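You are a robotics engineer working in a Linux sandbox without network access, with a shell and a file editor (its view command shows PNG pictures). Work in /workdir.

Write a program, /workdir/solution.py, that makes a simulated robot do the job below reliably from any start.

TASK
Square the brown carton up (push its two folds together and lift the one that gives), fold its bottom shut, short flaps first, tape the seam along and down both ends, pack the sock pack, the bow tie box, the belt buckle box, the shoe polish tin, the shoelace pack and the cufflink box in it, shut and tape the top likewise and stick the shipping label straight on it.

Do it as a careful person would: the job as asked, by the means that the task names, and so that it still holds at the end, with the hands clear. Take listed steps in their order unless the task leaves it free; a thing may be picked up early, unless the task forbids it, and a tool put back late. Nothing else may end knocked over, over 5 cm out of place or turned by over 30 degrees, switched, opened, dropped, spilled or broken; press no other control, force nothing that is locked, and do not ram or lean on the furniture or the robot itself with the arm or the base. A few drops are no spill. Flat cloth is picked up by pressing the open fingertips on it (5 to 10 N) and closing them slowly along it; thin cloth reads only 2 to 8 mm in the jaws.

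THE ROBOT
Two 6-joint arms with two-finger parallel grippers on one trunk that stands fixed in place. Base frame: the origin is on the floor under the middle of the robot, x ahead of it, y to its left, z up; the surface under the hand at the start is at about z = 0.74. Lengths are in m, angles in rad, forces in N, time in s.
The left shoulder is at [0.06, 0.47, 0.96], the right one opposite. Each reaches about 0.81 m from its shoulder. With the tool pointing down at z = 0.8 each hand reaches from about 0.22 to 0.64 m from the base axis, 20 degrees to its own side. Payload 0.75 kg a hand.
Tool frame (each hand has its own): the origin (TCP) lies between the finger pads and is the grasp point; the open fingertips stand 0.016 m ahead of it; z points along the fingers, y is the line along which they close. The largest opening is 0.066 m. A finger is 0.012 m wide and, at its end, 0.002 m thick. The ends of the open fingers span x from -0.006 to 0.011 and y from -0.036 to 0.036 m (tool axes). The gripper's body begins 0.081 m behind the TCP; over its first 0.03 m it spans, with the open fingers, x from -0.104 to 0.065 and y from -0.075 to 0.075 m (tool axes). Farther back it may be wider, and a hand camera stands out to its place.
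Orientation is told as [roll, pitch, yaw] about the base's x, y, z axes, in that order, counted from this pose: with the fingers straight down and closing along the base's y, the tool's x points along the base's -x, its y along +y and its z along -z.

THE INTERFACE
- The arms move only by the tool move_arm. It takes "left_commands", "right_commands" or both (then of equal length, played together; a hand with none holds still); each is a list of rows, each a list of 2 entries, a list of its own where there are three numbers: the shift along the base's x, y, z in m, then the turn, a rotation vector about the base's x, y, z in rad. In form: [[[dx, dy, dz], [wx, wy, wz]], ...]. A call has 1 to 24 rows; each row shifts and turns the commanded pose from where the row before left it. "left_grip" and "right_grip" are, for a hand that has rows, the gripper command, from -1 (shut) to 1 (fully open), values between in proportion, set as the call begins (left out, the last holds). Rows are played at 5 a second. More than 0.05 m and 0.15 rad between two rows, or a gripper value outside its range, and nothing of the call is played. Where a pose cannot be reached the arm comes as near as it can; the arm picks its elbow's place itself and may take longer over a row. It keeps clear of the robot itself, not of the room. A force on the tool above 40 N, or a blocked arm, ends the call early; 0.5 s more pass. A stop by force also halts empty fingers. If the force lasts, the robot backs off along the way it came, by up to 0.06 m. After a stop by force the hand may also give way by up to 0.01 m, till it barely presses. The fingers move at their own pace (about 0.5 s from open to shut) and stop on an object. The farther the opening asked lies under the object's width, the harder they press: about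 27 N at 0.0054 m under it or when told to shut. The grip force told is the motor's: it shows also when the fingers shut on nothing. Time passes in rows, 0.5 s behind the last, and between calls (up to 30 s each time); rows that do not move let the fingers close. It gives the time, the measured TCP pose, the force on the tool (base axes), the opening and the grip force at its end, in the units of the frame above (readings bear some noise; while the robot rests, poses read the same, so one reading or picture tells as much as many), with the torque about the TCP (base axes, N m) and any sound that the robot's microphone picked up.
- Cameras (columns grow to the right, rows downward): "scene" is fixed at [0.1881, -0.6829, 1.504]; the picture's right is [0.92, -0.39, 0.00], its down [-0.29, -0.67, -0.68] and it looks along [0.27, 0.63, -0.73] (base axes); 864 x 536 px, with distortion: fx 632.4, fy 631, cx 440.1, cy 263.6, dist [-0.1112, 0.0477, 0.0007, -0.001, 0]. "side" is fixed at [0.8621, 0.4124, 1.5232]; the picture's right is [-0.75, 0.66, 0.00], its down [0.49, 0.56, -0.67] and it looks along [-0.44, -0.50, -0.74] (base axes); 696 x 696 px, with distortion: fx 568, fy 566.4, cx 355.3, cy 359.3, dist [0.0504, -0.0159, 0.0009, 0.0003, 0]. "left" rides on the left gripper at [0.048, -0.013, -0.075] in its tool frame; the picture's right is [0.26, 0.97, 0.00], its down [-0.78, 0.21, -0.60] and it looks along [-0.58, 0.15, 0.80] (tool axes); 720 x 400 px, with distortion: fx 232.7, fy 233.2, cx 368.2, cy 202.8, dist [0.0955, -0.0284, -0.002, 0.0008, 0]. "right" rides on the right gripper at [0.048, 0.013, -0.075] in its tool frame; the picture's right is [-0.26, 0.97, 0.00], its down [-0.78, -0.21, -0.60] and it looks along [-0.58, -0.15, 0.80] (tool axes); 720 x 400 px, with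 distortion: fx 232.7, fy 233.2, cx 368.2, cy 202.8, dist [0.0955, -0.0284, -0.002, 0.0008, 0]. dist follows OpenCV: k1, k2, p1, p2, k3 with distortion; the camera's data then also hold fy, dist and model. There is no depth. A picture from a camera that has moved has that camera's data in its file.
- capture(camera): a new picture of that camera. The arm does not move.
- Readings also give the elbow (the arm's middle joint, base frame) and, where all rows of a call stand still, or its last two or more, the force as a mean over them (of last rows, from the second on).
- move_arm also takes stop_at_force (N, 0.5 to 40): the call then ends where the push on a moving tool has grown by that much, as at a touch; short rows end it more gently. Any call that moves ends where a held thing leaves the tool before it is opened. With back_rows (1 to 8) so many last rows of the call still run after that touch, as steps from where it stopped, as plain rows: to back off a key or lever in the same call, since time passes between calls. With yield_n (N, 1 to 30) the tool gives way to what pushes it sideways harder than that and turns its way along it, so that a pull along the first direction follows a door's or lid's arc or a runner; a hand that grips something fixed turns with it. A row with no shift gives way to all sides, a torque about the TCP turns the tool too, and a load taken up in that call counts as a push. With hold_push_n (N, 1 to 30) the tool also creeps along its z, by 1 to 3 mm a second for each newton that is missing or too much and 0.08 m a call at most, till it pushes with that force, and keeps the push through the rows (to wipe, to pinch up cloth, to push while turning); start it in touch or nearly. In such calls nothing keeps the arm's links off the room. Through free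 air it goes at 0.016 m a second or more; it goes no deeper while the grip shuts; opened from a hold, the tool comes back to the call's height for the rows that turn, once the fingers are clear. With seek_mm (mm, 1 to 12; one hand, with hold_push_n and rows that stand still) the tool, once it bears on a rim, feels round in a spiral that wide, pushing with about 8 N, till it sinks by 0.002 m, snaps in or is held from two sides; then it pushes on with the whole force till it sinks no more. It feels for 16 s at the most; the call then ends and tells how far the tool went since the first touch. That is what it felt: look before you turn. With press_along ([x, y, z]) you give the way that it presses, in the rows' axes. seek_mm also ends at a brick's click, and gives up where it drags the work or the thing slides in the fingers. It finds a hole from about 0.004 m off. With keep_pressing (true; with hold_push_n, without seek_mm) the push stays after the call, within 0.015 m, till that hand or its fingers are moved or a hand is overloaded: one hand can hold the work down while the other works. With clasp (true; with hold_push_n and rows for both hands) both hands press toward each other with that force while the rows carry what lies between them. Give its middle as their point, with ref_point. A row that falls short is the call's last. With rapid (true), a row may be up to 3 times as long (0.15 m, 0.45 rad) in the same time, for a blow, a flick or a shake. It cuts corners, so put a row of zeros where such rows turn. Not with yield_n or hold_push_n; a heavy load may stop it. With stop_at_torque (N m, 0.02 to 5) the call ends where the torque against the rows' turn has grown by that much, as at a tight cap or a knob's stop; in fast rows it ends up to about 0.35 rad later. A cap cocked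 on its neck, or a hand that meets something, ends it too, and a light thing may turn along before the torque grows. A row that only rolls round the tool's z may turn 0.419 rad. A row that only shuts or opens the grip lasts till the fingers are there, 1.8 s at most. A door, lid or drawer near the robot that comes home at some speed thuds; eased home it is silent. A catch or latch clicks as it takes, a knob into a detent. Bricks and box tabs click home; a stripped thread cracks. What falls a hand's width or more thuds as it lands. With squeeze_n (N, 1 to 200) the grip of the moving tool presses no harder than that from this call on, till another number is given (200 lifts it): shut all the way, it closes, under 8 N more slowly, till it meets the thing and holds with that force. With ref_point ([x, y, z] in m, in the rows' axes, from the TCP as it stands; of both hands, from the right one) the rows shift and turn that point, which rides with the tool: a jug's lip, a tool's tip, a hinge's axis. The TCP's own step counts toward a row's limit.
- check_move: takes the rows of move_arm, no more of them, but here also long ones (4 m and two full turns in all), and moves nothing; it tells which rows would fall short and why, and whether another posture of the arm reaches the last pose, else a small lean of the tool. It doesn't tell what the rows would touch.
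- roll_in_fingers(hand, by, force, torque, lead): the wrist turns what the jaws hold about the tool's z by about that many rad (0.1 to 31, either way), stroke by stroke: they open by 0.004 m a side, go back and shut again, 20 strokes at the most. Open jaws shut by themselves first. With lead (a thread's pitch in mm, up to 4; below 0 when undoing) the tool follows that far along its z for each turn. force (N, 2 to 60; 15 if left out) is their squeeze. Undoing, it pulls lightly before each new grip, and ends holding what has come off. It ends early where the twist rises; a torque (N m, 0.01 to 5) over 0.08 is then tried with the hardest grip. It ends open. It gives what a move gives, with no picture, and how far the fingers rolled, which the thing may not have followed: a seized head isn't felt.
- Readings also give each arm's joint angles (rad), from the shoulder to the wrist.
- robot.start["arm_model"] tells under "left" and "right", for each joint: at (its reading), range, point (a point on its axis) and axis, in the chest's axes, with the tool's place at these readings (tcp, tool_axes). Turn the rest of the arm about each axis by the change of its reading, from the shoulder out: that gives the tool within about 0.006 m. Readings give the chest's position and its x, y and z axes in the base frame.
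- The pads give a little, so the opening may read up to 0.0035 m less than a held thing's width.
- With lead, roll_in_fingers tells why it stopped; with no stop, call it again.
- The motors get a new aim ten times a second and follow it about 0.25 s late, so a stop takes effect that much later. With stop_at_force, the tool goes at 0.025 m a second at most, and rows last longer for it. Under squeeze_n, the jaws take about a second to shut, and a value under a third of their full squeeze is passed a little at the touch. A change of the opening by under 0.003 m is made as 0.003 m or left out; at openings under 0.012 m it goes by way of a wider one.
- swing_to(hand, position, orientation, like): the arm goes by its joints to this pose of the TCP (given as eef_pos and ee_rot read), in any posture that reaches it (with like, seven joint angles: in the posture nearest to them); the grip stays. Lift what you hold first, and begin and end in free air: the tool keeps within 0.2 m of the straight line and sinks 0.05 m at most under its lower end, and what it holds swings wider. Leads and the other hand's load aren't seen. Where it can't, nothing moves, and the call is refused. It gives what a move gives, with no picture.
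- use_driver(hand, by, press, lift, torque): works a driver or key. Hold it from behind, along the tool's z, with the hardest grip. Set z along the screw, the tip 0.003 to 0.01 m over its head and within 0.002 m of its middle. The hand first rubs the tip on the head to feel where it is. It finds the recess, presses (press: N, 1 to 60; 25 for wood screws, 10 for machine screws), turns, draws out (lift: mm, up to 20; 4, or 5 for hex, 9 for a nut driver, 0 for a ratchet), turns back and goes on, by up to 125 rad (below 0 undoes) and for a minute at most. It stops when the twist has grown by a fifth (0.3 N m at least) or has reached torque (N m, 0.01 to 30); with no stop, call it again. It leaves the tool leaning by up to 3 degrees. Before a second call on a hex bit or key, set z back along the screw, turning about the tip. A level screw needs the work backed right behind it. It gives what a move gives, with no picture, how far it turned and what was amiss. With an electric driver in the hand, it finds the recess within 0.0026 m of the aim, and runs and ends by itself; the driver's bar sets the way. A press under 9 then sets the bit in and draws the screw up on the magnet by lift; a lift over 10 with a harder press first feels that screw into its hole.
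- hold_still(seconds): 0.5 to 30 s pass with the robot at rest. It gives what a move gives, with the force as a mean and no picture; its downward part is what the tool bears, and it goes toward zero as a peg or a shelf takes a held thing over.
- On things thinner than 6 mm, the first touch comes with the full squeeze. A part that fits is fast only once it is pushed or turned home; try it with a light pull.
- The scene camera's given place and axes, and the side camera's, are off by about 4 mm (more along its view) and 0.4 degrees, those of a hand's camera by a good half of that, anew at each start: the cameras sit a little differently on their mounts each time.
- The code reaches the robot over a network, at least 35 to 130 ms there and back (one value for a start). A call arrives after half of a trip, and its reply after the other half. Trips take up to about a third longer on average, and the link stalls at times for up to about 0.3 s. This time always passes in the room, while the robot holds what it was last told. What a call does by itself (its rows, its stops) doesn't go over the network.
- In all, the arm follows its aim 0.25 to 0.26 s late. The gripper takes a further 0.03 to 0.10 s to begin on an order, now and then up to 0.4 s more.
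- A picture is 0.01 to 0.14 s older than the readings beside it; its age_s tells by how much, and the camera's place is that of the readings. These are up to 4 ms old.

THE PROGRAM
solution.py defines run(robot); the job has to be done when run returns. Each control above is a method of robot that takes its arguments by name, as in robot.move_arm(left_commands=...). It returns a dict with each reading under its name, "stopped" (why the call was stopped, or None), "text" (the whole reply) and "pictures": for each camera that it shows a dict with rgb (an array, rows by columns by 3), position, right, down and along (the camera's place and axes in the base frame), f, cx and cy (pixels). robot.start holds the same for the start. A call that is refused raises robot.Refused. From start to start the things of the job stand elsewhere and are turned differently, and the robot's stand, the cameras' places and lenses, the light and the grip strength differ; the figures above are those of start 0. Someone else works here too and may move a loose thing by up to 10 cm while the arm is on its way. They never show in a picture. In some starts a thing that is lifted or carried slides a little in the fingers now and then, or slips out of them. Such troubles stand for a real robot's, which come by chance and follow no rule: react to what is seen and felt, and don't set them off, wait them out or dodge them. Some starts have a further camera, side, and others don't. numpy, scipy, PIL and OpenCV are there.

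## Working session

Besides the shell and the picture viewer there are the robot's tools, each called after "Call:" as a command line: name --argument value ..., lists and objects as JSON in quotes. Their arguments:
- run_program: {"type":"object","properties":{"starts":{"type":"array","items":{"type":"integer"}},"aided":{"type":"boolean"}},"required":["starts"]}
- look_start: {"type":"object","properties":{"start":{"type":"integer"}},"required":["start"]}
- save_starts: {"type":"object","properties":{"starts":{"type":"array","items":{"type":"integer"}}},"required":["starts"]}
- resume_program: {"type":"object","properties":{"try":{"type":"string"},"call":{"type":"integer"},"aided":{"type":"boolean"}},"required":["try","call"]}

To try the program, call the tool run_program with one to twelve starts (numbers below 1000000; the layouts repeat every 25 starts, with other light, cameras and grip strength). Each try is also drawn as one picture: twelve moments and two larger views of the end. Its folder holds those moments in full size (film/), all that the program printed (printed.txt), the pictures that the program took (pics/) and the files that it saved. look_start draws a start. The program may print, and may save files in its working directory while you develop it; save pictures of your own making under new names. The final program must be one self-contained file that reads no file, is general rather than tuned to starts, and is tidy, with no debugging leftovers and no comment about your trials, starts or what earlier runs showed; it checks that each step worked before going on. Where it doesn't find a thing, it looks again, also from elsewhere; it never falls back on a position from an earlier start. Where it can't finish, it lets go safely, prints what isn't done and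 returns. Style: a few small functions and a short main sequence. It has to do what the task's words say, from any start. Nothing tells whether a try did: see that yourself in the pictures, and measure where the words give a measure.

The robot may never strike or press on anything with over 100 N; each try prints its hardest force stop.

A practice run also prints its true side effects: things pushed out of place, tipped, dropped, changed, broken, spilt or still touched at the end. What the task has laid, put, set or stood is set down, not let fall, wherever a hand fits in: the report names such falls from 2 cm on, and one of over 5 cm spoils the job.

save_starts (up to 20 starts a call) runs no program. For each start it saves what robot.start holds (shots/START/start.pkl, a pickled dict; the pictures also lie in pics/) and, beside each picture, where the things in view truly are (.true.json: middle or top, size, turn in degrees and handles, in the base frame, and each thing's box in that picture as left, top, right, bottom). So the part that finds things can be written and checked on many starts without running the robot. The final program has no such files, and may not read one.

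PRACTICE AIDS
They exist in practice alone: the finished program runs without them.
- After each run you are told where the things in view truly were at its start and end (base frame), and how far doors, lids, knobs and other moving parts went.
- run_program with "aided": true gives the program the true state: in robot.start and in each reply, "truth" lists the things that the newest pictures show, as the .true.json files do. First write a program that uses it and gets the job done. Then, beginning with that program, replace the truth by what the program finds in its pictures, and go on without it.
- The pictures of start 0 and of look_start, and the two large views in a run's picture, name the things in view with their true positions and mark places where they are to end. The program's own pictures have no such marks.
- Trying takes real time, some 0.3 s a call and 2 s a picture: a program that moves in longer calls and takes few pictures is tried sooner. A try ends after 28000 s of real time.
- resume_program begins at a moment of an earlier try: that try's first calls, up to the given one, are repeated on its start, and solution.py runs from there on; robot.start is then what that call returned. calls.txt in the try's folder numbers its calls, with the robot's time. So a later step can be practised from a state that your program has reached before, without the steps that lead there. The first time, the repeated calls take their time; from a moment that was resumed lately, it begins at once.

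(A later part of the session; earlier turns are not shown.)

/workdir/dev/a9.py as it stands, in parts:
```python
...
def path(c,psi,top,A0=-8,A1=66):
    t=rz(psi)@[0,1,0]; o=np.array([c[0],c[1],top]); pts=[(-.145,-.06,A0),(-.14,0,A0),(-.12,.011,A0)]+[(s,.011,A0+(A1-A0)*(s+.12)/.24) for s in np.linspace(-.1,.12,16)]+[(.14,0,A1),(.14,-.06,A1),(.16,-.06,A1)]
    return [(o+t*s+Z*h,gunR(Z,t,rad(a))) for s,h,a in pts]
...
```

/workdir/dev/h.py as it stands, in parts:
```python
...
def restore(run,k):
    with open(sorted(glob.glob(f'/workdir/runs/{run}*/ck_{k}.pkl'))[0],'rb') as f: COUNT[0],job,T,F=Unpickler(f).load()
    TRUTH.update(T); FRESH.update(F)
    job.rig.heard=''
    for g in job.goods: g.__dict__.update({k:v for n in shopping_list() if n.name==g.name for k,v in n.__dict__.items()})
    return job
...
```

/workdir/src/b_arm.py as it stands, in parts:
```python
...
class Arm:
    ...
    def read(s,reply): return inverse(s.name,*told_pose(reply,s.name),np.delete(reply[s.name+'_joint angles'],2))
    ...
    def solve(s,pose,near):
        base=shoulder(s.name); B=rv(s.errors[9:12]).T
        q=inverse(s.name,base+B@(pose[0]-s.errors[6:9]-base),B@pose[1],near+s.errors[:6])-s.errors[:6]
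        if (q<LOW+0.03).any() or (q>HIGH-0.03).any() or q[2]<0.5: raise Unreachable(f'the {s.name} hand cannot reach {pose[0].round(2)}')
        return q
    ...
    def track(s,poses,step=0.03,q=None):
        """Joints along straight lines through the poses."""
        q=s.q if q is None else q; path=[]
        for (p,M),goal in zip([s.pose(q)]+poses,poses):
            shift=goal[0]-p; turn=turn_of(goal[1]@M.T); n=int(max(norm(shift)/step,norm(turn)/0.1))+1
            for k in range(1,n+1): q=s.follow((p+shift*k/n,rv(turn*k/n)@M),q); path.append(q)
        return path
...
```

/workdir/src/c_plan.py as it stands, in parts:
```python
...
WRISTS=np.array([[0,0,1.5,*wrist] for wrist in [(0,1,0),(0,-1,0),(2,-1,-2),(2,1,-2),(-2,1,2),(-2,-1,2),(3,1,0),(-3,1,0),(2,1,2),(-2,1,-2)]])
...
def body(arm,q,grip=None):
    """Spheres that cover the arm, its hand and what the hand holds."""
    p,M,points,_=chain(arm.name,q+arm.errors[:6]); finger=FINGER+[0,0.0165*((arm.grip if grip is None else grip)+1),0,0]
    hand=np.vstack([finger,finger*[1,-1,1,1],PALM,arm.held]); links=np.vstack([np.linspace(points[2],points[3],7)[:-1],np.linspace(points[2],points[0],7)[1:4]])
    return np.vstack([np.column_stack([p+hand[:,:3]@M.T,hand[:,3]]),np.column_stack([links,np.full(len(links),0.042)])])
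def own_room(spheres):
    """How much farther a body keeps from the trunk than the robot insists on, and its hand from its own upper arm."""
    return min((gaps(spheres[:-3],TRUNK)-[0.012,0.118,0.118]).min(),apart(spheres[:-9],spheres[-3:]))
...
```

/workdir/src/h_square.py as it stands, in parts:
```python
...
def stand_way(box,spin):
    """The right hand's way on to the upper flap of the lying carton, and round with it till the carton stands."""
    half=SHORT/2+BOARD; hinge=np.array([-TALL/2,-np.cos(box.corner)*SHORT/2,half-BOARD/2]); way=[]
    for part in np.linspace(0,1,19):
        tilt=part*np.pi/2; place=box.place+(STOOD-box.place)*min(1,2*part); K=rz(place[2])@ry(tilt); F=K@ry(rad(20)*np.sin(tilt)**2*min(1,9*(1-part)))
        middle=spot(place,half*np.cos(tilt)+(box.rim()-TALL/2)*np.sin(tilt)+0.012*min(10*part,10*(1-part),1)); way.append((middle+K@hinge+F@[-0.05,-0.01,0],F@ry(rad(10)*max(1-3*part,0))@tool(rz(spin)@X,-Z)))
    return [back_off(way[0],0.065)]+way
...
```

```bash
cd /workdir; cat src/h_square.py src/i_flaps.py src/z_main.py
```

```text
SECTION='Squaring the carton and turning it'
NOTE='Where both hands can work on the upright carton, where it is stood up, and where it is laid down.'
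BENCH=np.array([0.385,-0.07,rad(55)]); STOOD=np.array([0.385,-0.15,rad(5)]); LYING=np.array([0.43,-0.08,rad(10)])
def wedge_pose(place,y=0.208,z=-0.001):
    """The shut left hand's pose with its tips at the flat carton's left fold."""
    K=rz(place[2]); M=K@rx(rad(-27))@DOWN; return spot(place)+K@[0,y,z]-M@[0.002,0,0.016],M
def right_fold(angle): return np.array([0,-0.035-SHORT*np.cos(rad(angle)),SHORT*np.sin(rad(angle))])
def crook_pose(place,angle,back=0,lift=0):
    """The open right hand's pose with its outer fingertip at the right fold, when the walls have opened by some degrees."""
    K=rz(place[2]); M=K@rx(rad(np.interp(angle,[100,135],[8,18])))@DOWN
    return spot(place,lift+0.001-0.004*min(angle/60,1))+K@(right_fold(angle)-Y*back)-M@[0.002,-0.033,0.016],M
def opened(box,corner=np.pi/2):
    """The lying carton as it is when its walls have turned to another angle."""
    return Carton(box.place+rz(box.place[2])@Y*SHORT/2*(np.cos(box.corner)-np.cos(corner)),corner=corner)
def stand_way(box,spin):
    """The right hand's way on to the upper flap of the lying carton, and round with it till the carton stands."""
    half=SHORT/2+BOARD; hinge=np.array([-TALL/2,-np.cos(box.corner)*SHORT/2,half-BOARD/2]); way=[]
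    for part in np.linspace(0,1,19):
        tilt=part*np.pi/2; place=box.place+(STOOD-box.place)*min(1,2*part); K=rz(place[2])@ry(tilt); F=K@ry(rad(20)*np.sin(tilt)**2*min(1,9*(1-part)))
        middle=spot(place,half*np.cos(tilt)+(box.rim()-TALL/2)*np.sin(tilt)+0.012*min(10*part,10*(1-part),1)); way.append((middle+K@hinge+F@[-0.05,-0.01,0],F@ry(rad(10)*max(1-3*part,0))@tool(rz(spin)@X,-Z)))
    return [back_off(way[0],0.065)]+way
def plan_stand(arm,box,margin):
    """A way to stand the carton up that leaves the wrist and the forearm some margin, and its first joints, or None."""
    def fits(path): return np.abs(path[:,4]).min()>0.1+12*margin and np.abs(path[:,[3,5]]).max()<3.02-12*margin and min(own_room(body(arm,q,0)) for q in path[:12])>margin
    for spin in rad([20,12,4,-4,28,-12]):
        way=stand_way(box,spin)
        with contextlib.suppress(Unreachable): return way,posture(arm,way,fits)
def can_square(job,place,margin):
    """Whether both hands can work at the folds of the flat carton at a place, and its walls have room to be overbent."""
    fixed=job.around(job.box,*job.goods); left,right=job.rig.left,job.rig.right
    poses=[(left,wedge_pose(place,0.217,0.006),0.556),(right,crook_pose(place,0,0.012,0.008),0.565),(right,crook_pose(place,135),0.565)]
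    if place[0]<0.35+margin or any(norm(p-M[:,2]*WRIST-shoulder(arm.name))>far-margin for arm,(p,M),far in poses): return False
    if footing(area(place,[-0.14,-0.195],[0.14,0.275]),fixed)<margin or any(room_for(arm,pose,stack(fixed),SIDE[arm.name])<margin/2-0.002 for arm,pose,_ in poses): return False
    return bool(plan_stand(right,opened(Carton(place,corner=FLAT)),0.005+0.5*margin))
def squaring_place(job,place):
    """The flat carton's place if it can be squared there, or else the nearest one where it can."""
    if can_square(job,place,0): return place
    shifts=np.mgrid[-0.2:0.11:0.01,-0.1:0.25:0.01,-0.6:0.61:0.05].reshape(3,-1).T
    for shift in shifts[np.argsort(norm(shifts*[1,1,0.15]))]:
        if can_square(job,place+shift,0.012): return place+shift
    raise Trouble('there is no room to square the carton')
def make_room(job):
    """Put the goods out of the way and draw the flat carton to where it can be squared."""
    box=job.box; here=opened(box,0).place; goal=squaring_place(job,here); zone=[area(place,[-0.145,-0.205],[0.145,0.215]) for place in np.linspace(here,goal,4)]
    zone+=[area(goal,[-0.145,0],[0.145,0.25]),area(goal,[-0.04,0],[0.04,0.285])]
    clear(job,zone+[area(STOOD,[-0.11,-0.14],[0.11,0.14])])
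    for _ in range(8):
        here=opened(box,0).place; pulls=[[spot(place,0.011)+rz(place[2])@Y*0.135*end for place in (here,goal)] for end in (1,-1)]
        start,end=max(pulls,key=lambda pull:norm(pull[1]-pull[0])+5*(pull[1]-pull[0])@(pull[0]-spot(here,0.011))*(norm(pull[1]-pull[0])>0.012))
        if norm(end-start)<0.02 and can_square(job,here,0): return
        if not slide(job.rig,job.rig.right,start,end,job.around(box)): break
        box.place[:2]+=(end-start)[:2]/2; job.look_at_box(0.1+20*(box.corner>rad(5)),0.1,['right'])
    raise Trouble('the flat carton could not be drawn into reach')
def bring_to_folds(job,place,angle,poke_height):
    rig=job.rig; left,right=rig.left,rig.right; near={'left':wedge_pose(place,0.217,0.006),'right':crook_pose(place,angle,0.012,poke_height+0.001)}
    travel(rig,left,[raised(left,near['left'],0.08),near['left']],job.around(),-1)
    travel(rig,right,[raised(right,near['right'],0.06),near['right']]+[crook_pose(place,each) for each in np.linspace(angle,135,10)],job.around(),1)
    if job.box_moved(): return False
    rig.go(**near); rig.settle(left,right,within=0.001); rig.go(0.005,left=wedge_pose(place),right=crook_pose(place,angle,0,poke_height-0.001)); left.way[:]=0
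    return True
def lift_fold(rig,place,steps,lift=0):
    """Follow the right fold through some angles, pushing it at the left one; returns how far apart the fingertips have come."""
    left,right=rig.left,rig.right
    for force,angle in steps:
        right.push=force*rz(place[2])@unit(0.205*Y-right_fold(angle)); left.push=-0.9*right.push*[1,1,0]-4*Z
        if not rig.go(0.01,left=[wedge_pose(place)]*3,right=crook_pose(place,angle,0,lift)): return np.inf
    (p,M),(p_right,M_right)=rig.at(left),rig.at(right); return norm(p+M@TIP-p_right-M_right@[0.002,-0.033,0.016])
def gives(rig,place,poke_height):
    """Push the two folds together ever harder and lift the right one; tells whether the walls part, or else lowers it again."""
    flat=lift_fold(rig,place,[(8,1)],poke_height-0.005)
    if 0.404<flat<np.inf and lift_fold(rig,place,[(10,5),(14,9),(17,13),(20,17),(17,22)],poke_height-0.004)<flat-0.004: return True
    lift_fold(rig,place,[(8,12),(4,3)],poke_height-0.005); return False
def push_open(job,poke_height):
    """Open the walls, follow the right fold up and over, and bend the walls so far that they spring back square."""
    rig=job.rig; left,right=rig.left,rig.right; place=opened(job.box,0).place; K=rz(place[2]); start=np.degrees(job.box.corner)*(job.box.corner>rad(15))
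    def arc(*angles): return [crook_pose(place,angle) for angle in angles]
    if not bring_to_folds(job,place,start,poke_height): return
    if (start or gives(rig,place,poke_height)) and lift_fold(rig,place,[step for step in ((10,35),(6,50),(4,65),(3,74)) if step[1]>start])<np.inf:
        right.push=K@[0,6,-11]; rig.go(0.01,right=arc(*[max(start,77)]*3)); left.relax()
        rig.go(left=[up(wedge_pose(place),0.002),wedge_pose(place,0.255,0.1),raised(left,wedge_pose(place,0.33,0.17),0)]); job.park(left)
        for push,angles in (([0,3,-12],(84,90)),([0,2,-5],(100,110,115)),([0,2,-5],(125,135))): right.push=K@push; rig.go(0.01,right=arc(*angles))
        rig.wait(20); rig.go(0.01,right=arc(130,120,110,100,90)); job.box=opened(job.box)
    left.relax(); right.relax(); p,M=right.pose(); rig.go(0.01,right=[(p,M),(p+K@[0,-0.04,0.05],M)]); lift_off(rig,left)
def square(job):
    for poke_height in (0.01,0.012,0.009,0.014,0.011,0.008,0.013):
        if job.box.corner<rad(30): make_room(job)
        push_open(job,poke_height); job.look_at_box(90,1,or_else=[opened(job.box,corner) for corner in (FLAT,0.8)])
        if job.box.corner>rad(80): return
    raise Trouble('the carton would not open')
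def swing_up(job):
    """Pinch the upper flap of the lying carton and swing it upright."""
    rig=job.rig; right=rig.right; lying=job.box; plan=plan_stand(right,lying,0.012) or plan_stand(right,lying,0.005) or plan_stand(right,lying,0)
    if not plan: raise Unreachable('the lying carton is out of reach')
    way,q=plan; travel(rig,right,q,job.around(),0); rig.go(right=way[1]); rig.settle(right)
    if rig.grip(right,-1)>0.0008: rig.go(right=way[2:]); rig.settle(right,within=0.003); job.box=Carton(STOOD,True,lying.sealed,lying.corner)
    rig.grip(right,0); rig.steer(right=[raised(right,back_off(right.pose(),far),0) for far in (0.04,0.075)]); job.look_at_box(8,20,or_else=[lying]*job.box.upright)
def stand_up(job):
    for _ in range(4):
        if not job.box.upright: swing_up(job)
    if not job.box.upright: raise Trouble('the carton could not be stood up')
def clasp_step(hand,state,gap=0,force=0):
    """Pose, push and normal of a shut hand whose tip presses on an end wall.
    The state is the point midway between the two tips, the carton's heading and how far the hands have rolled with it."""
    K=rz(state[3]); normal=-SIDE[hand]*K@Y; lean,dip,roll=rad([54,65,115] if hand=='left' else [45,35,65]); z=-normal*np.cos(lean)+np.sin(lean)*K@ry(dip+state[4])@X
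    return poke(state[:3]+normal*(LONG/2+BOARD+gap),normal,tool(z,np.cross(normal,z))@rz(roll)),-normal*force,normal
def clasp(job,way):
    """Take the carton through some states between two fingertips on its end walls."""
    rig=job.rig; steps=[(way[0],0,3)]+[(state,0,6) for state in way]
    for hand,arm in rig.arms.items(): travel(rig,arm,[clasp_step(hand,way[0],0.035)[0]]+[clasp_step(hand,state)[0] for state in way],job.around(),-1)
    rig.steer(**{hand:[clasp_step(hand,way[0],gap)[0] for gap in (0.02,0.008,0.004)] for hand in SIDE})
    rig.servo(left=[clasp_step('left',*step)[:2] for step in steps],right=[clasp_step('right',*step) for step in steps])
    rig.left.relax(); rig.right.relax(); rig.go(0.01,**{hand:clasp_step(hand,way[-1],0.035)[0] for hand in SIDE})
def on_bench(box): return norm((box.place-BENCH)*[1,1,0.15])<0.022
def bring_back(job):
    """Slide the upright carton back to the bench if it has left it."""
    for _ in range(2):
        if on_bench(job.box): return
        clasp(job,[np.r_[spot(place,job.box.rim()-0.05),place[2],0] for place in np.linspace(job.box.place,BENCH,6)]); job.box.place=BENCH.copy(); job.look_at_box()
def swing_down(job):
    """Lift the carton near one long wall, so that it swings on to the other, and set it down."""
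    box=job.box; start=np.r_[box.at(np.array([-0.048,0,-0.06]))[0],box.place[2],0]; lifted=start+[0,0,0.05,0,0.25]
    arc=[np.r_[spot(LYING,0.188*np.cos(angle))+rz(LYING[2])@X*(0.188*np.sin(angle)-0.13),LYING[2],0.8] for angle in rad([19,26,33,40,45])]
    clasp(job,[*np.linspace(start,lifted,4),*np.linspace(lifted,arc[0]+[-0.02,0,0.022,0,0],7)[1:],*arc]); job.box=Carton(LYING,sealed=True); job.look_at_box(1,20,or_else=[box])
def lay_down(job):
    for _ in range(3):
        if job.box.upright: swing_down(job)
    if job.box.upright: raise Trouble('the carton could not be turned over')
SECTION='Folding the flaps'
NOTE='The force (N) that a fingertip needs to bend a flap.'
CREASE={'long':5.5,'short':4.0}
def on_flap(box,out,angle,M,face=1):
    """Fingertip pose on the flap of the wall that faces `out`, on its outer or inner face, and the way to push it."""
    tilt=rad(angle); normal=face*(np.sin(tilt)*Z+np.cos(tilt)*out); hinge=out*[SHORT+BOARD,LONG+BOARD,0]/2-Z*0.004*abs(out[1])
    point=hinge+np.interp(angle,[0,90,130],[0.064,0.052,0.045])*(np.cos(tilt)*Z-np.sin(tilt)*out)+normal*BOARD/2
    return box.at(*poke(point,normal,M)),-rz(box.place[2])@normal
def flap_step(box,kind,hand,angle,effort=0):
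    """Pose and push of one hand while both bend a pair of flaps."""
    def by_angle(*values): return np.interp(angle,[0,90,160],values)
    if kind=='long': M=attitude(170,-0.7,-0.42) if hand=='left' else attitude(-10,0.55,0.3)
    else: M=attitude(90,0,-by_angle(0.45,0.25,-0.06)) if hand=='left' else attitude(-90,by_angle(0.45,0.1,0),by_angle(0.3,0.25,-0.04))
    pose,way=on_flap(box,-SIDE[hand]*(X if kind=='long' else Y),angle,M); return pose,way*effort*CREASE[kind]
def fold(job,kind,rest,deepest):
    """Bend a pair of flaps from their rest to an angle, a hand on each, and let them spring back; tells whether neither jammed."""
    rig=job.rig; box=job.box; first=rest-(25 if kind=='long' else 35); angles=np.r_[rest+np.array([-18,-11,-4,4]),np.linspace(rest+12,deepest,round((deepest-rest)/10))]
    for hand,arm in rig.arms.items():
        way=[flap_step(box,kind,hand,angle)[0] for angle in np.linspace(first,deepest,12)]; travel(rig,arm,[raised(arm,way[0],0.05)]+way,job.around(),1 if (hand,kind)==('left','short') else -1)
    rig.go(**{hand:flap_step(box,kind,hand,first)[0] for hand in SIDE})
    for reached in angles:
        steps={hand:flap_step(box,kind,hand,reached,np.interp(reached-rest,[-4,12,22],[0,0.7,1])) for hand in SIDE}; fine=rig.servo(**{hand:[step] for hand,step in steps.items()})
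        fine=fine and all((pose[0]-rig.at(rig.arms[hand])[0])@push<0.018*CREASE[kind] for hand,(pose,push) in steps.items())
        if not fine: break
    rig.wait(4); rig.left.relax(); rig.right.relax(); back={hand:[flap_step(box,kind,hand,angle)[0] for angle in np.linspace(reached-12,reached*0.5-7,5)] for hand in SIDE}
    rig.go(0.012,**{hand:way+[raised(rig.arms[hand],way[-1],0.06)] for hand,way in back.items()}); box.flaps[int(kind=='short')::2]=0.58*max(reached,0); return fine
def flap_pinch(box,angle,lift=0):
    """The right hand's pose that pinches the nearer long flap from above."""
    bent=ry(rad(angle)); return box.at(bent@Z*(0.055+lift)-X*(SHORT+BOARD)/2,bent@attitude(-90,0,0.35))
def carry_and_spread(job):
    """Carry the open carton by a flap to where both hands can work on it, bend its long flaps outward, and draw the
    far one sideways as far as the carton is out of square."""
    rig=job.rig; left,right=rig.left,rig.right; box=job.box; there=Carton(BENCH,True,box.sealed); near,far=box.flaps[::2]; shift=BENCH-box.place; shift[2]=wrap(shift[2],np.pi)
    way=[flap_pinch(box,near,0.06),flap_pinch(box,near)]+[up(flap_pinch(Carton(box.place+shift*part,True,box.sealed),near),0.012) for part in np.linspace(0,1,7)]+[flap_pinch(there,near)]
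    travel(rig,right,way+[flap_pinch(there,-40)],job.around(),0); rig.go(right=way[1]); rig.settle(right)
    if rig.grip(right,-1)>0.0008:
        rig.go(0.012,right=way[2:]); rig.settle(right); box.place=BENCH.copy()
        def inside(angle,drawn=0):
            (p,M),push=on_flap(box,X,angle,attitude(-90,-0.3,-0.5),-1); return (p+rz(BENCH[2])@Y*SHORT*np.cos(box.corner)*(drawn-0.5),M),push
        travel(rig,left,[raised(left,inside(far+35)[0],0.05)]+[inside(angle)[0] for angle in (far+35,0,-40)],job.around(),-1); rig.go(0.012,left=[inside(far+35)[0],inside(far+15)[0]])
        steps=list(zip([*np.linspace(near,-40,6),-40],[*np.linspace(far,-40,6),-40],[0,2,3.2,3.7,4.1,4.5,4.5],[0,0,0.2,0.5,0.8,1,1.2]))
        rig.servo(left=[(inside(angle,drawn)[0],inside(angle)[1]*force) for _,angle,force,drawn in steps],right=[(flap_pinch(box,angle),-inside(0)[1]*force) for angle,_,force,_ in steps])
        left.relax(); right.relax(); rig.go(left=[inside(angle,1)[0] for angle in (-30,-20,0,15)],right=[flap_pinch(box,angle) for angle in (-32,-25,-21,-21)]); box.flaps[::2]=-18
    rig.grip(right,0); rig.go(left=raised(left,left.pose(),0.05),right=back_off(right.pose(),0.07))
def set_up(job):
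    box=job.box; clear(job,[])
    for askew in rad([5,6,7,8]):
        carry_and_spread(job); job.look_at_box(6,20)
        if on_bench(box) and box.flaps[::2].max()<-7 and abs(box.corner-np.pi/2)<askew: return
    raise Trouble('the carton could not be set up for folding')
def shut_flaps(job):
    """Fold the short flaps, so far that they stay flat, and then the long ones."""
    box=job.box
    for _ in range(3):
        flat=fold(job,'short',0,160); job.look_at_box(6,10 if flat else 40)
        if flat: fold(job,'long',box.flaps[::2].min(),90); job.look_at_box(4,60)
        if flat and box.flaps[::2].min()>38: return
        set_up(job)
    raise Trouble('the flaps would not fold shut')
SECTION='The job'
STEPS=[('find the things',survey),('square the carton',square),('stand it bottom up',stand_up),('spread the bottom flaps',set_up),('fold the bottom shut',shut_flaps),('tape the bottom',tape),
       ('lay it down',lay_down),('stand it top up',stand_up),('spread the top flaps',set_up),('pack the goods',pack),('fold the top shut',shut_flaps),('tape the top',tape),
       ('stick the label on',stick_label)]
def withdraw(job):
    """Lift the hands, put back whatever they hold, and take them away from the table."""
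    rig=job.rig
    for arm in rig.arms.values():
        if rig.width(arm)<0.012: arm.let_go(); rig.grip(arm,max(arm.grip,-0.5))
        lift_off(rig,arm)
    if job.carried: put_back(job)
    job.park(rig.left)
    if len(rig.right.held): put_gun(job)
    job.park(rig.right)
def do(job,step):
    """Do a step; if it meets trouble, take the hands away, look afresh and try it again."""
    for _ in range(2):
        try: return step(job)
        except (Trouble,job.rig.robot.Refused):
            withdraw(job)
            if job.box: job.look_at_box(10,30)
    step(job)
def run(robot):
    job=Job(robot)
    for done,(_,step) in enumerate(STEPS):
        try: do(job,step)
        except Exception as trouble: print(f'Stopped because {trouble}. Not done:',', '.join(name for name,_ in STEPS[done:])); break
    with contextlib.suppress(Trouble,robot.Refused): withdraw(job)
```

```bash
cd /workdir; cat src/j_tape.py src/k_label.py; cat mk; cat dev/h.py; cat sub.py
```

```text
SECTION='Taping'
ROLLER=0.011; END=LONG/2+BOARD; TAIL=0.051
class Seat:
    """How the gun sits in the right hand: turned about the line of the jaws, and slid along and across its handle.
    Points of the held gun are given from the middle of its roller."""
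    def __init__(s,arm,slip=(0,0,0)):
        s.slip=np.array(slip); s.grip=np.array([-0.188+slip[1],0.034,-0.003+slip[2]]); s.M=ry(-rad(37)-slip[0])@DOWN@rz(np.pi); s.arm=arm
    def hand(s,p,G): return p+G@s.grip,G@s.M
    def in_tool(s,points): return (points-s.grip)@s.M
    def load(s):
        """Tell the arm what it now holds."""
        spheres=np.array([[0,0,0,.03],[-.103,.059,0,.06],[-.045,.025,0,.035],[-.24,.034,0,.016],[-.285,.034,0,.016]])
        s.arm.held=np.column_stack([s.in_tool(spheres[:,:3]),spheres[:,3]]); s.arm.lever=s.in_tool(np.zeros(3)); s.arm.load=s.in_tool(np.array([-0.11,0.045,0])),3.0; return s
    def over(s,box,along,height,lean):
        """Hand pose that puts the roller there in the seam's plane, with the handle leant forward by some degrees."""
        return s.hand(*box.at(np.array([0,along,height+BOARD/2]),rx(-rad(lean))@np.column_stack([-Z,-Y,-X])))
def measure_seat(rig):
    """See how the gun hangs, with the left hand's camera looking at it along the seam."""
    views=[rig.shoot('scene'),rig.shoot('left')]; p,M=rig.at(rig.right)
    web=np.vstack([drum(Gun.roller,ROLLER+0.001,0.024),drum([0.04,-0.035,0.029],0.001,0.024)])
    def model(slip):
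        seat=Seat(rig.right,slip); placed=[p+seat.in_tool(points-Gun.roller)@M.T for points in (Gun.handle,Gun.roll,web)]; return [(BLUE,placed[:1]),(CARD,placed[1:])]
    slip,share=match(views,model,[(turn,0,0.004) for turn in np.arange(-0.2,0.6,0.1)],[0.05,0.003,0.003])
    if share<0.3 or rig.width(rig.right)<0.012: raise Trouble('the tape gun has slipped from the hand')
    return Seat(rig.right,slip).load()
def gun_way(arm,gun,place,heights):
    """Poses that hold the lying gun by its handle, nose up above the table, and the joints for the first of them."""
    p,K=gun.frame(place); p,M=Seat(arm).hand(p+K@gun.roller,K)
    for turn in rad([0,4,-4,7,-7,10,-10,14,-14]):
        way=[(p+Z*height,rz(turn)@rv(-4.5*max(height,0)*K@Y)@M) for height in heights]
        try: return way,posture(arm,way,lambda path:np.abs(path[:,[3,5]]).max()<2.92 and path[:,4].min()>0.16)
        except Unreachable: continue
    raise Unreachable('the tape gun is out of reach')
def take_gun(job):
    rig=job.rig; right=rig.right; gun=job.gun
    for _ in range(4):
        travel(rig,right,gun_way(right,gun,gun.place,(0.06,0,0.08))[1],job.around(),0.6)
        if job.look_for(gun,right)>0.015: continue
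        gun.home=gun.place if gun.home is None else gun.home; way,_=gun_way(right,gun,gun.place,(0.06,0,0.08)); rig.go(0.01,right=way[1]); rig.settle(right)
        if 0.015<rig.grip(right,-1)<0.026 and Seat(right).load() and rig.go(0.012,right=way[2]) and rig.width(right)>0.015: return
        right.let_go(); rig.grip(right,0.6); rig.go(right=way[0])
    raise Trouble('the tape gun could not be picked up')
def put_gun(job):
    """Lay the gun back where it was first taken from."""
    rig=job.rig; right=rig.right; gun=job.gun
    for _ in range(3):
        if not len(right.held): take_gun(job)
        way,q=gun_way(right,gun,gun.home,(0.09,0.004,-0.002,0.06)); Seat(right).load(); travel(rig,right,q,job.around(gun))
        rig.go(0.012,right=way[1]); right.let_go(); rig.go(0.01,right=way[2]); rig.grip(right,0.6); rig.go(right=way[3]); gun.place=gun.home; job.look_for(gun,right)
        if norm(gun.place[:2]-gun.home[:2])<0.03 and abs(wrap(gun.place[2]-gun.home[2]))<rad(15): return
    raise Trouble('the tape gun could not be put back')
def hold_pose(box,astride,height=0):
    """The left hand's pose that holds the long flaps down: astride the seam near its end, or beside the tape."""
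    point,M=([0,0.08,0],tool([0,-1,-1],X)) if astride else ([0.045,0,0],attitude(170,-0.45,-0.35))
    return box.at(*poke(point+Z*(height+BOARD/2),Z,M))
def hold_down(job,astride):
    """Press the long flaps down with the left hand; tells whether they have come flat."""
    rig=job.rig; left=rig.left; box=job.box; top=0.075 if astride else 0.04; flat=hold_pose(box,astride)
    travel(rig,left,[hold_pose(box,astride,top),flat],job.around(job.gun),1 if astride else -1)
    rig.servo(left=[(hold_pose(box,astride,height),-Z*astride*np.interp(height,[0,0.04,0.055],[13,7,0])) for height in np.arange(top-0.02,0,-0.015)])
    for force in (17,20,23) if astride else (9,):
        rig.servo(left=[(flat,-Z*force,Z)]*2)
        if left.give[2]<0.002: break
    box.flaps[::2]=90; return left.give[2]<0.006
def brace(rig,force):
    """Have the holding hand also push sideways, against the roller."""
    rig.left.push=force+Z*rig.left.push[2]; return rig.go(left=rig.left.pose())
def lift_hold(job): lift_off(job.rig,job.rig.left); job.park(job.rig.left)
def feel_wall(rig,at,ahead,reach,width):
    """Reach on towards the far end wall until it has pried the jaws to a width; returns the reach."""
    while rig.width(rig.right)<width and reach<-END+0.045:
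        reach+=0.004
        if not rig.servo(right=[(at(reach,-TAIL,-8),np.interp(reach+END,[-0.012,0],[0,4])*ahead)]): break
    return reach
def roll_up(rig,at,ahead):
    """Press the roller on the far end wall till the tape is heard to take, and roll up it and on to the first half of the seam.
    A weak grip has to be pried further for that."""
    right=rig.right; shut=rig.width(right); pry=np.interp(rig.reply['right_grip_force'],[17,20,26],[0.0022,0.0015,0.0004]); brace(rig,-2*ahead)
    touch=feel_wall(rig,at,ahead,-END-0.02,shut+0.00025); reach=feel_wall(rig,at,ahead,touch,shut+pry); rig.heard=''
    for _ in range(4):
        if not rig.servo(right=[(at(reach,height,-8),4*ahead) for height in np.linspace(-TAIL,-0.02,5)[1:]]): return False
        if 'rip' in rig.heard: break
        reach+=0.008; rig.servo(right=[(at(reach,height,-8),4*ahead) for height in (-0.035,-TAIL)])
    else: return False
    steps=[(np.interp(height,[-0.015,0.005],[reach,touch+0.005]),height,np.interp(height,[0,0.012],[4,0])) for height in (-0.011,-0.002,0.008,0.019)]
    if not rig.servo(right=[(at(along,height,-8),force*ahead) for along,height,force in steps]): return False
    right.relax(); rig.steer(right=[at(touch+0.011,0.019,-8)]*2); right.relax()
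    return rig.servo(right=[(at(along,ROLLER,np.interp(along,[-0.12,0],[-8,0])),-6*Z,Z) for along in np.r_[touch+0.011,np.linspace(touch+0.011,0.03,9)]])
def roll_down(job,at,ahead):
    """Roll along the rest of the seam while the holding hand changes its place, and down the near end wall, where the
    roller sinks as the jaws are pried."""
    rig=job.rig; right=rig.right; lift_hold(job); shut=rig.width(right)
    if not rig.servo(right=[(at(along,ROLLER,np.interp(along,[0.04,0.115],[0,63])),-5*Z,Z) for along in np.linspace(0.045,END-0.008,6)]): return False
    hold_down(job,False); right.bias=np.zeros(6)
    if not rig.servo(right=[(at(END+0.002,ROLLER,63),-3*Z),(at(END+0.012,0.008,63),NO_PUSH),(at(END+0.017,-0.004,63),NO_PUSH)]): return False
    right.bias=np.zeros(6); brace(rig,4*ahead)
    for height in (-0.004,-0.006,*np.linspace(-0.015,-TAIL,6)):
        if not rig.servo(right=[(at(END+ROLLER,height,63),-6*ahead,ahead)]): return False
        if height-17*(rig.width(right)-shut)<0.001-TAIL: break
    right.relax(); p,M=at(END+0.04,height,63); rig.go(0.012,right=(p,M)); return True
def lay_tape(job):
    """Roll one strip up the far end wall, along the seam and down the near end wall, and snap it off there."""
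    rig=job.rig; right=rig.right; box=job.box; K=rz(box.place[2]); seat=Seat(right)
    def at(*where): return seat.over(box,*where)
    travel(rig,right,[at(-END-0.03,0.03,-8),at(-END-0.03,-TAIL,-8),at(-END,ROLLER,-8),at(0,ROLLER,0),at(END,ROLLER,63),at(END+0.03,-TAIL,63)],job.around(job.gun))
    if not rig.left.in_step: raise Trouble('the hold on the flaps was lost')
    seat=measure_seat(rig); rig.steer(right=[at(-END-0.03,-0.02,-8),at(-END-0.03,-TAIL,-8),at(-END-0.02,-TAIL,-8)]); right.widest=rig.width(right)+0.005
    laid=roll_up(rig,at,K@Y) and roll_down(job,at,K@Y); right.widest=1; brace(rig,NO_PUSH)
    if not laid: lift_off(rig,right)
    p,M=right.pose(); rig.go(right=(p+K@[-0.11,0.01,0.02],M)); lift_hold(job)
def shows_tape(view,point,across,normal):
    """Whether a spot of a face is redder than the card on both its sides, as tape is even where it gleams."""
    spots=point+np.outer([-0.052,0,0.052],across)
    if not view.sees(spots).all() or unit(view.position-point)@normal<0.15: return False
    patch=np.mgrid[-0.006:0.007:0.002,-0.004:0.005:0.002].reshape(2,-1).T@[across,np.cross(across,normal)]
    red,green,blue=np.log([[view.sample(channel,middle+patch).mean() for middle in spots] for channel in cv2.split(view.rgb+np.float32(2))]); brighter=red[1]-red[::2]
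    return bool(((red-blue)[::2]>0.2+np.log(view.grey[0]/view.grey[2])).all() and (brighter-green[1]+green[::2]+np.minimum(brighter,0.1)>0.12).all())
def tape_gaps(box,views):
    """At how many points of the seam, and of the end walls below it, no view shows tape."""
    K=rz(box.place[2]); line=[(along,BOARD/2,Z) for along in np.linspace(-0.11,0.11,12)]+[(end*END,-depth,end*Y) for end in (-1,1) for depth in (0.016,0.026,0.036)]
    return sum(not any(shows_tape(view,box.at(np.array([0,along,height]))[0],K@X,K@normal) for view in views) for along,height,normal in line)
def taped(job):
    rig=job.rig; box=job.box; job.look_at_box(2,50); views=[rig.shoot('scene')]
    for arm,along,stands in ((rig.left,END,[(0.17,0,0.17,0)]),(rig.right,-END,[(0.05,-0.19,0.13,0)]),(rig.right,-0.03,SPYING),(rig.left,0.03,SPYING),(rig.right,-END,[(0.08,-0.17,0.19,0)])):
        views+=look(rig,arm,box.at(np.array([0,along,-0.01]))[0],stands,job.around()); job.park(arm)
        if not tape_gaps(box,views): return True
    return False
def tape(job):
    for _ in range(4):
        bring_back(job)
        if hold_down(job,True) and not job.box_moved():
            take_gun(job)
            if not job.rig.left.in_step: lift_off(job.rig,job.rig.left); hold_down(job,True)
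            lay_tape(job); put_gun(job)
        else: lift_hold(job)
        if taped(job): return
    raise Trouble('the tape does not cover the seam and both ends')
SECTION='The label'
PINCH=0.014; BESIDE=0.042
def label_grasp(label,spin,flip,pitch,back=0,lift=0):
    """The left hand's pose at the label's free end, or some way back from it."""
    p,K=label.frame(); M=K@ry(pitch)@rz(spin)@tool(X,flip*Z); return p+K@[PINCH-label.size[0]/2-back,0,label.height+lift]-M@TIP,M
def label_lay(box,spin,flip,slope,back=0):
    """The left hand's pose while the label's far end rests in its place beside the seam and the label has that slope."""
    free=(Label.size[0]-PINCH)*0.985; M=rz(-np.pi/2)@ry(rad(31)/np.cos(spin)**0.5)@rz(spin)@tool(X,flip*Z)
    tip=np.array([BESIDE,free*np.cos(rad(slope))-Label.size[0]/2+back,BOARD/2+0.003+free*np.sin(rad(slope))+0.3*back]); return box.at(tip-M@TIP,M)
def take_label(job):
    """Draw the label off its feeder; returns the spin and the flip of the grasp."""
    rig=job.rig; left=rig.left; label=job.label; travel(rig,left,PARK,job.around()); job.look_for(label,left,True); stacked=stack(job.around(label))
    def way(*grip): return [label_grasp(label,*grip,*step) for step in ((0.04,0),(0.02,0),(0,0),(0.01,0.002),(0.04,0.012),(0.07,0.06),(0.08,0.12))]
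    def merit(grip): return min(room_for(left,pose,stacked,-0.3) for pose in way(*grip)[::2])-0.01*abs(grip[0])-0.01*grip[2]
    grip=max([(spin,flip,pitch) for spin in rad(np.arange(-60,61,15)) for flip in (1,-1) for pitch in rad([18,28,38])],key=merit)
    if merit(grip)<-0.015: raise Trouble('there is no room to take the label')
    poses=way(*grip); travel(rig,left,poses,job.around(),-0.3); rig.settle(left); rig.steer(left=poses[1:3]); rig.settle(left); rig.grip(left,-1); rig.go(0.01,left=poses[3:])
    left.held=np.array([[0,0,0.05,0.045],[0,-0.02*grip[1],0.09,0.045]]); return grip[:2]
def dab_pose(box,x,y,height=0): return box.at(*poke(np.array([BESIDE+x,y,BOARD/2+height]),Z,attitude(0,0.55,0.15)))
def dab(job,x,y):
    """Press the right fingertips on the label at a point given from its middle."""
    rig=job.rig; rig.right.push=NO_PUSH; rig.go(right=up(rig.right.pose(),0.012)); rig.steer(right=[dab_pose(job.box,x,y,0.01)])
    rig.right.push=-7*Z; rig.go(right=[dab_pose(job.box,x,y)]*3)
def lay_label(job,grip):
    """Lower the label on to the carton from its far end, pin it there, let go and dab it down all over."""
    rig=job.rig; left,right=rig.left,rig.right; box=job.box; way=[label_lay(box,*grip,slope) for slope in (42,32,22,12,7)]
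    travel(rig,left,[up(way[0],0.03)]+way,job.around(job.label)); rig.settle(left); rig.steer(left=way); left.let_go()
    travel(rig,right,[dab_pose(box,0,-0.045,0.04),dab_pose(box,0,-0.045),dab_pose(box,0,0.05)],job.around(job.label),-1); dab(job,0,-0.045); dab(job,0,-0.02)
    rig.grip(left,-0.75); left.relax(); rig.go(0.005,left=[label_lay(box,*grip,7,0.06),up(label_lay(box,*grip,7,0.06),0.04)]); job.park(left)
    for y in np.linspace(-0.046,0.046,5):
        for x in (-0.024,0,0.024): dab(job,x,y)
    right.relax(); rig.go(right=up(right.pose(),0.05))
def label_skew(job):
    """By how many degrees the label on the carton is off the line of the seam, or None if it does not show there."""
    rig=job.rig; job.look_at_box(1,1); box=job.box; views=look(rig,rig.right,box.at(X*BESIDE)[0],SPYING,job.around()); job.park()
    def model(x): return [(LIGHT,[corners((*box.at(np.array([x[0],x[1],BOARD/2]),rz(x[2])),np.r_[Label.size[::-1]/2,0]))])]
    (across,along,skew),share=match(views+[rig.shoot('scene')],model,[(BESIDE,0,0)],[0.005,0.005,0.05])
    return np.degrees(abs(skew)) if share>0.5 and np.hypot(across-BESIDE,along)<0.04 else None
def stick_label(job):
    for _ in range(3):
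        if job.label.skew is None: lay_label(job,take_label(job)); job.label.skew=label_skew(job)
    if job.label.skew is None: raise Trouble('the label does not show on the carton')
    if job.label.skew>5: raise Trouble(f'the label sits {job.label.skew:.0f} degrees askew')
#!/bin/bash
# mk [STOP] [RUN STEP]: dev build; EXP=file appends an experiment
cd /workdir; R=None; [ -n "$2" ] && R="('$2',$3)"
{ cat src/*.py; echo "RESUME=$R; STOP=${1:-99}; SNAP='$SNAP'"; cat dev/h.py $EXP; } > solution.py; python3 -m py_compile solution.py
# ---- dev harness
import sys, os, pickle, json, glob, time, traceback
LOG=open('log.txt','w'); np.set_printoptions(precision=3,suppress=True,linewidth=220); deg=np.degrees
def log(*a): print(*a,file=LOG); LOG.flush()
TRUTH={}; FRESH={}; COUNT=[0]; _call=Rig.call
def _logged(s,name,**kw):
    try: r=_call(s,name,**kw)
    except s.robot.Refused as e: COUNT[0]+=1; log(COUNT[0],'!! refused',name,str(e)[:150]); raise
    COUNT[0]+=1
    for t in r.get('truth',[]): TRUTH[t['name']]=t; FRESH[t['name']]=COUNT[0]
    for h,a in s.arms.items():
        if h+'_commands' in kw or kw.get('hand')==h:
            q=a.read(r); p,M=a.pose(q); p0,M0=a.pose()
            log(COUNT[0],name[0],h[0],'at',p,'err',np.round((p-p0)*1000).astype(int),'rot',np.round(turn_of(M@M0.T)*1000).astype(int),'push',np.round(a.push,1),'w',r[h+'_width'],'q',np.round(q,2),'F',r[h+'_force'])
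    extra=[l for l in r['text'].split('\n') if l and not l.startswith(('left_','right_','chest','clock','left joints allow','right joints allow','stops so far'))]
    if extra==['heard: rip']: log('   rip')
    elif extra: log('   !!',COUNT[0],str(extra)[:200])
    return r
Rig.call=_logged
def now(n): return TRUTH[n] if n in TRUTH and COUNT[0]-FRESH[n]<25 else None
def true_box():
    f=lambda *ns:' '.join(('%.0f'%now('brown carton '+n)['now'] if now('brown carton '+n) else '.') for n in ns); c=now('brown carton'); W=('front','left','back','right')
    return f"{c and (c['centre'],c['yaw'],c['tilt'])} wall {f('right wall')} bot {f(*[w+' bottom flap' for w in W])} top {f(*[w+' top flap' for w in W])}"
def watch(name,after,owner=None):
    f=getattr(owner,name) if owner else globals().get(name)
    if f is None: return
    def g(*a,**k):
        t=time.process_time(); out=f(*a,**k)
        try: after(out,time.process_time()-t,*a,**k)
        except Exception as e: log('## watch failed',name,repr(e))
        return out
    setattr(owner,name,g) if owner else globals().__setitem__(name,g)
SHARE=[0]
watch('fit_outline',lambda out,t,*a:SHARE.__setitem__(0,out[1]))
def box_error(box):
    c=now('brown carton')
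    if not c: return ''
    m=min((b[0] for b in box.boards()[::6]),key=lambda m:norm(m-c['centre'])); return f"ERR {np.round((m-c['centre'])*1000).astype(int)} {wrap(deg(box.place[2])-c['yaw']-90,180):.1f}"
watch('find',lambda out,t,box,views,*a:log('##',COUNT[0],'box',int(out),'U' if box.upright else 'L',f'{SHARE[0]:.2f} {t:.0f}s',box.place[:2],f'{deg(box.place[2]):.1f} c{deg(box.corner):.0f}',np.round(box.flaps).astype(int),box_error(box),'|',true_box()),Carton)
watch('calibrate',lambda out,t,rig,box,views:log('##',COUNT[0],'cal',out,f'{SHARE[0]:.2f} {t:.0f}s n={len(views)}',box.place,box_error(box),'\n',*[f'{np.round(e*1000).astype(int)}\n' for e in (rig.left.errors,rig.right.errors,rig.scene_errors)]))
if os.path.exists('/workdir/dev/h2.py'): exec(open('/workdir/dev/h2.py').read())
class Pickler(pickle.Pickler):
    def persistent_id(s,o):
        if isinstance(o,type) and o.__name__ in globals() and globals()[o.__name__] is o and o.__name__!='Rotation': return o.__name__
class Unpickler(pickle.Unpickler):
    def persistent_load(s,n): return globals()[n]
def checkpoint(job,k):
    rig=job.rig; robot,reply=rig.robot,rig.reply; rig.robot=None; rig.reply={a:b for a,b in reply.items() if a!='pictures'}; views=job.__dict__.pop('views',None)
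    with open(f'ck_{k}.pkl','wb') as f: Pickler(f).dump((COUNT[0],job,TRUTH,FRESH))
    rig.robot,rig.reply=robot,reply
def restore(run,k):
    with open(sorted(glob.glob(f'/workdir/runs/{run}*/ck_{k}.pkl'))[0],'rb') as f: COUNT[0],job,T,F=Unpickler(f).load()
    TRUTH.update(T); FRESH.update(F)
    job.rig.heard=''
    for g in job.goods: g.__dict__.update({k:v for n in shopping_list() if n.name==g.name for k,v in n.__dict__.items()})
    return job
_shoot=Rig.shoot; SHOTS=[]
def _kept(s,name):
    r=s.robot.capture(camera=name); COUNT[0]+=1; log(COUNT[0],'capture',name); c=r['pictures'][name]
    for t in r.get('truth',[]): TRUTH[t['name']]=t; FRESH[t['name']]=COUNT[0]
    with open('shots.pkl','ab') as f: pickle.dump((COUNT[0],name,{k:w for k,w in s.reply.items() if k not in('pictures','text','truth')},{k:w for k,w in c.items() if k!='rgb'},int(c['rgb'][::7,::7].sum()),r.get('truth',[])),f)
    return View(s,name,c)
Rig.shoot=_kept
_play=Rig.play
def _snapped(s,**paths):
    out=_play(s,**paths); f=sys._getframe(1); names=[]
    while f: names.append(f.f_code.co_name); f=f.f_back
    if SNAP and SNAP.split(':')[0] in names and not {'travel','look_at_box','look_for'}&set(names):
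        for cam in (SNAP.split(':')[1:] or ['scene']): s.shoot(cam)
        log('#t',COUNT[0],true_box())
    return out
Rig.play=_snapped
def run(robot):
    first=0
    if RESUME: job=restore(*RESUME); job.rig.robot=robot; first=RESUME[1]
    else: job=Job(robot)
    t0=time.time()
    for k in range(first,min(len(STEPS),STOP)):
        name,step=STEPS[k]; checkpoint(job,k); log('## STEP',k,name,'at call',COUNT[0],f'{time.time()-t0:.0f}s')
        try: do(job,step)
        except Exception as e:
            log('## FAILED',k,name,repr(e),'\n',''.join(traceback.format_exc().splitlines(True)[-14:])); print('FAILED',k,name,repr(e)); checkpoint(job,'fail')
            if 'dry' in os.getcwd(): raise
            for n in ('scene','left','right'): job.rig.shoot(n)
            withdraw(job); return
    checkpoint(job,k+1); STOP>50 and withdraw(job); log('## END at call',COUNT[0],f'{time.time()-t0:.0f}s'); print('done',k)
def sub(f,a,b,n=1):
    import glob
    f=glob.glob('/workdir/src/'+f+'*.py')[0] if len(f)==1 else '/workdir/'+f
    s=open(f).read(); assert s.count(a)>=1 and (n==0 or s.count(a)==n),(f,s.count(a),a); open(f,'w').write(s.replace(a,b))
def cut(k,a,b,new):
    import glob
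    f=glob.glob(f'/workdir/src/{k}*.py')[0] if len(k)==1 else '/workdir/'+k; t=open(f).read(); i=t.index(a); j=t.index(b,i) if b else len(t); open(f,'w').write(t[:i]+new+t[j:])
```

```bash
cd /workdir; cat dev/lib.py; cat > /tmp/d.py <<'EOF'
exec(open('/workdir/dev/lib.py').read())
for run in ('083_start52','083_start62'):
    job=restore(run,2); box=job.box; arm=job.rig.right; print(run,box.place,np.degrees(box.corner))
    for spin in (28,20,12,4,-4,-12):
        way=stand_way(box,rad(spin)); out=[]
        for near in WRISTS[:4]:
            try:
                q=arm.solve(way[0],near); path=np.array([q]+arm.track(way[1:],q=q))
                out.append(f'q4min {np.abs(path[:,4]).min():.2f} q35 {np.abs(path[:,[3,5]]).max():.2f} room {min(own_room(body(arm,q,0)) for q in path[:12]):.3f} {min(own_room(body(arm,q,0)) for q in path):.3f}')
            except Unreachable as e: out.append(str(e)[15:])
        print(' ',spin,set(out))
EOF
python3 /tmp/d.py; grep -h '^##' runs/083_start52/log.txt | cut -c1-170 | tail -22
```

```text
import glob,os,json,pickle,sys
os.makedirs('/tmp/off',exist_ok=True); os.chdir('/tmp/off')
for f in sorted(glob.glob('/workdir/src/*.py')): exec(compile(open(f).read(),f,'exec'))
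RESUME=None; SNAP=''; exec(open('/workdir/dev/h.py').read()); os.chdir('/workdir')
class Start:
    class Refused(Exception): pass
    def __init__(s,k): s.start=pickle.load(open(f'/workdir/shots/{k}/start.pkl','rb'))
def truth0(k):
    T={}
    for f in glob.glob(f'/workdir/shots/{k}/pics/*.true.json'):
        for t in json.load(open(f))['things']: T[t['name']]=t
    return T
def shots(run):
    """[(call,name,reply,picture,truth)] of a run"""
    d=sorted(glob.glob(f'/workdir/runs/{run}*'))[-1]; out=[]; f=open(d+'/shots.pkl','rb'); pics={}
    for p in sorted(glob.glob(d+'/pics/*.png')): pics.setdefault(p.split('_')[-1][:-4],[]).append(p)
    while True:
        try: out.append(pickle.load(f))
        except EOFError: break
    cache=d+'/sums.pkl'
    if os.path.exists(cache): sums=pickle.load(open(cache,'rb'))
    else:
        sums={(n,int(cv2.imread(p)[::7,::7].sum())):p for n in pics for p in pics[n]}; pickle.dump(sums,open(cache,'wb'))
    for s in out: s[3]['file']=sums.get((s[1],s[4]))
    out=[s for s in out if s[3]['file']]
    return out
def view_of(rig,s):
    rig.reply=s[2]; rgb=cv2.imread(s[3]['file'])[:,:,::-1].copy(); assert int(rgb[::7,::7].sum())==s[4],s[3]['file']; v=View(rig,s[1],dict(s[3],rgb=rgb)); v.rgb=rgb; v.call=s[0]; return v
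def sketch(v,hulls,im=None,col=(0,255,0)):
    im=(255*(v.rgb[:,:,::-1]/255.)**0.8).astype(np.uint8).copy() if im is None else im
    for P in hulls:
        if ((P-v.position)@v.axes[:,2]).min()>0.01: cv2.polylines(im,[cv2.convexHull((np.clip(v.project(P),-2000,2000)*16).astype(np.int32))],True,col,1,cv2.LINE_AA,4)
    return im
def montage(ims,cols,w=480,name='m'):
    h=int(w*ims[0].shape[0]/ims[0].shape[1]); ims=[cv2.resize(i if i.ndim==3 else cv2.cvtColor(i,cv2.COLOR_GRAY2BGR),(w,h),interpolation=cv2.INTER_AREA) for i in ims]
    while len(ims)%cols: ims.append(ims[0]*0)
    cv2.imwrite(f'/workdir/v/{name}.png',np.vstack([np.hstack(ims[i:i+cols]) for i in range(0,len(ims),cols)]))
def plan_view(job,extra=(),res=0.0016):
    im=np.full((int(0.56/res),int(1.4/res),3),255,np.uint8); px=lambda P:np.column_stack([(0.7-P[:,1])/res,(0.74-P[:,0])/res]).astype(np.int32)
    for b in job.clutter: g=int(230-(b[0][2]+b[2][2]-TABLE)*2000); cv2.fillConvexPoly(im,cv2.convexHull(px(corners(b))),(g,g,g))
    for b in job.around()[len(job.clutter):]: cv2.polylines(im,[cv2.convexHull(px(corners(b)))],True,(0,0,255),1)
    for b in extra: cv2.polylines(im,[cv2.convexHull(px(corners(b)))],True,(255,0,0),1)
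    cv2.polylines(im,[px(np.array([[job.edge,-1,0],[job.edge,1,0]]))],False,(0,160,0),1); return im
083_start52 [ 0.355 -0.244  0.067] 92.7317461391924
  28 {'q4min 0.23 q35 2.30 room -0.073 -0.073', 'cannot reach [ 0.33 -0.19  1.03]'}
  20 {'cannot reach [ 0.33 -0.19  1.03]', 'q4min 0.45 q35 2.01 room -0.036 -0.036'}
  12 {'q4min 0.65 q35 1.79 room -0.004 -0.004', 'cannot reach [ 0.34 -0.19  1.03]'}
  4 {'cannot reach [ 0.47 -0.15  1.02]', 'cannot reach [ 0.34 -0.19  1.03]'}
  -4 {'cannot reach [ 0.46 -0.15  1.03]', 'cannot reach [ 0.34 -0.19  1.03]'}
  -12 {'cannot reach [ 0.45 -0.15  1.04]', 'cannot reach [ 0.34 -0.19  1.03]'}
083_start62 [ 0.385 -0.187  0.29 ] 93.72060184817204
  28 {'cannot pass [ 0.35 -0.17  1.03]'}
  20 {'q4min 0.38 q35 2.63 room -0.061 -0.061', 'cannot reach [ 0.34 -0.17  1.03]'}
  12 {'cannot reach [ 0.34 -0.17  1.03]', 'q4min 0.60 q35 2.33 room -0.032 -0.032'}
  4 {'cannot reach [ 0.47 -0.15  1.02]', 'cannot reach [ 0.34 -0.17  1.03]'}
  -4 {'cannot reach [ 0.46 -0.15  1.03]', 'cannot reach [ 0.35 -0.17  1.03]'}
  -12 {'cannot reach [ 0.45 -0.15  1.04]', 'cannot reach [ 0.35 -0.17  1.03]'}
## 224 put_aside True belt buckle box 7s
## 230 belt buckle box True 0.67 0.4s [0.51  0.076 3.119] ERR [-3 -9] -0
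## 238 take 0.4188790204786391 belt buckle box 1s
## 243 set_down True belt buckle box 0s
## 245 belt buckle box True 0.87 0.3s [0.522 0.079 0.015] ERR [-2 -6] -0
## 248 put_aside True belt buckle box 4s
## 256 box 156653 L 0.75 2s [ 0.356 -0.322] 3.3 c2 [0 0 0 0] ERR [-4 -6  0] 0.3 | ([0.355, -0.232, 0.742], -87.0, 0) wall 2 bot 0 0 . -0 top 0 0 0 -0
## 256 moved False
## 262 lift_fold 0.4145778671422784 0s
## 267 lift_fold 0.4061063114771327 0s
## 267 gives True 0s
## 271 lift_fold 0.33745552400614676 0s
## 296 box 185641 L 0.90 2s [ 0.355 -0.244] 3.8 c93 [0 1 0 0] ERR [-3 -6  0] -0.2 | ([0.359, -0.242, 0.742], -86.0, 0) wall 93 bot 0 -0 0 0 top . 0 0 0
## 296 box 0 L 0.29 3s [ 0.356 -0.323] 3.2 c2 [0 0 0 0] ERR [-8  4  0] -0.8 | ([0.359, -0.242, 0.742], -86.0, 0) wall 93 bot 0 -0 0 0 top . 0 0 0
## 296 box 185642 L 0.90 2s [ 0.355 -0.244] 3.8 c93 [0 1 0 0] ERR [-3 -6  0] -0.2 | ([0.359, -0.242, 0.742], -86.0, 0) wall 93 bot 0 -0 0 0 top . 0 0 0
## STEP 2 stand it bottom up at call 296 557s
## TROUBLE 296 Unreachable('the lying carton is out of reach') do>stand_up>swing_up
## 313 box 193715 L 0.86 2s [ 0.355 -0.244] 3.4 c93 [ 3  0  0 -1] ERR [-3 -6  0] -0.6 | ([0.359, -0.242, 0.742], -86.0, 0) wall 93 bot 0 -0 0 0 top . -0 0 0
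## TROUBLE 313 Unreachable('the lying carton is out of reach') do>stand_up>swing_up
## 329 box 193703 L 0.88 2s [ 0.356 -0.244] 3.4 c93 [ 3  0  1 -1] ERR [-3 -6  0] -0.6 | ([0.359, -0.242, 0.742], -86.0, 0) wall 93 bot 0 -0 0 0 top . -0 0 0
## FAILED 2 stand it bottom up Unreachable('the lying carton is out of reach') 
## TROUBLE 332 Unreachable('the lying carton is out of reach') run>do>stand_up>swing_up
```

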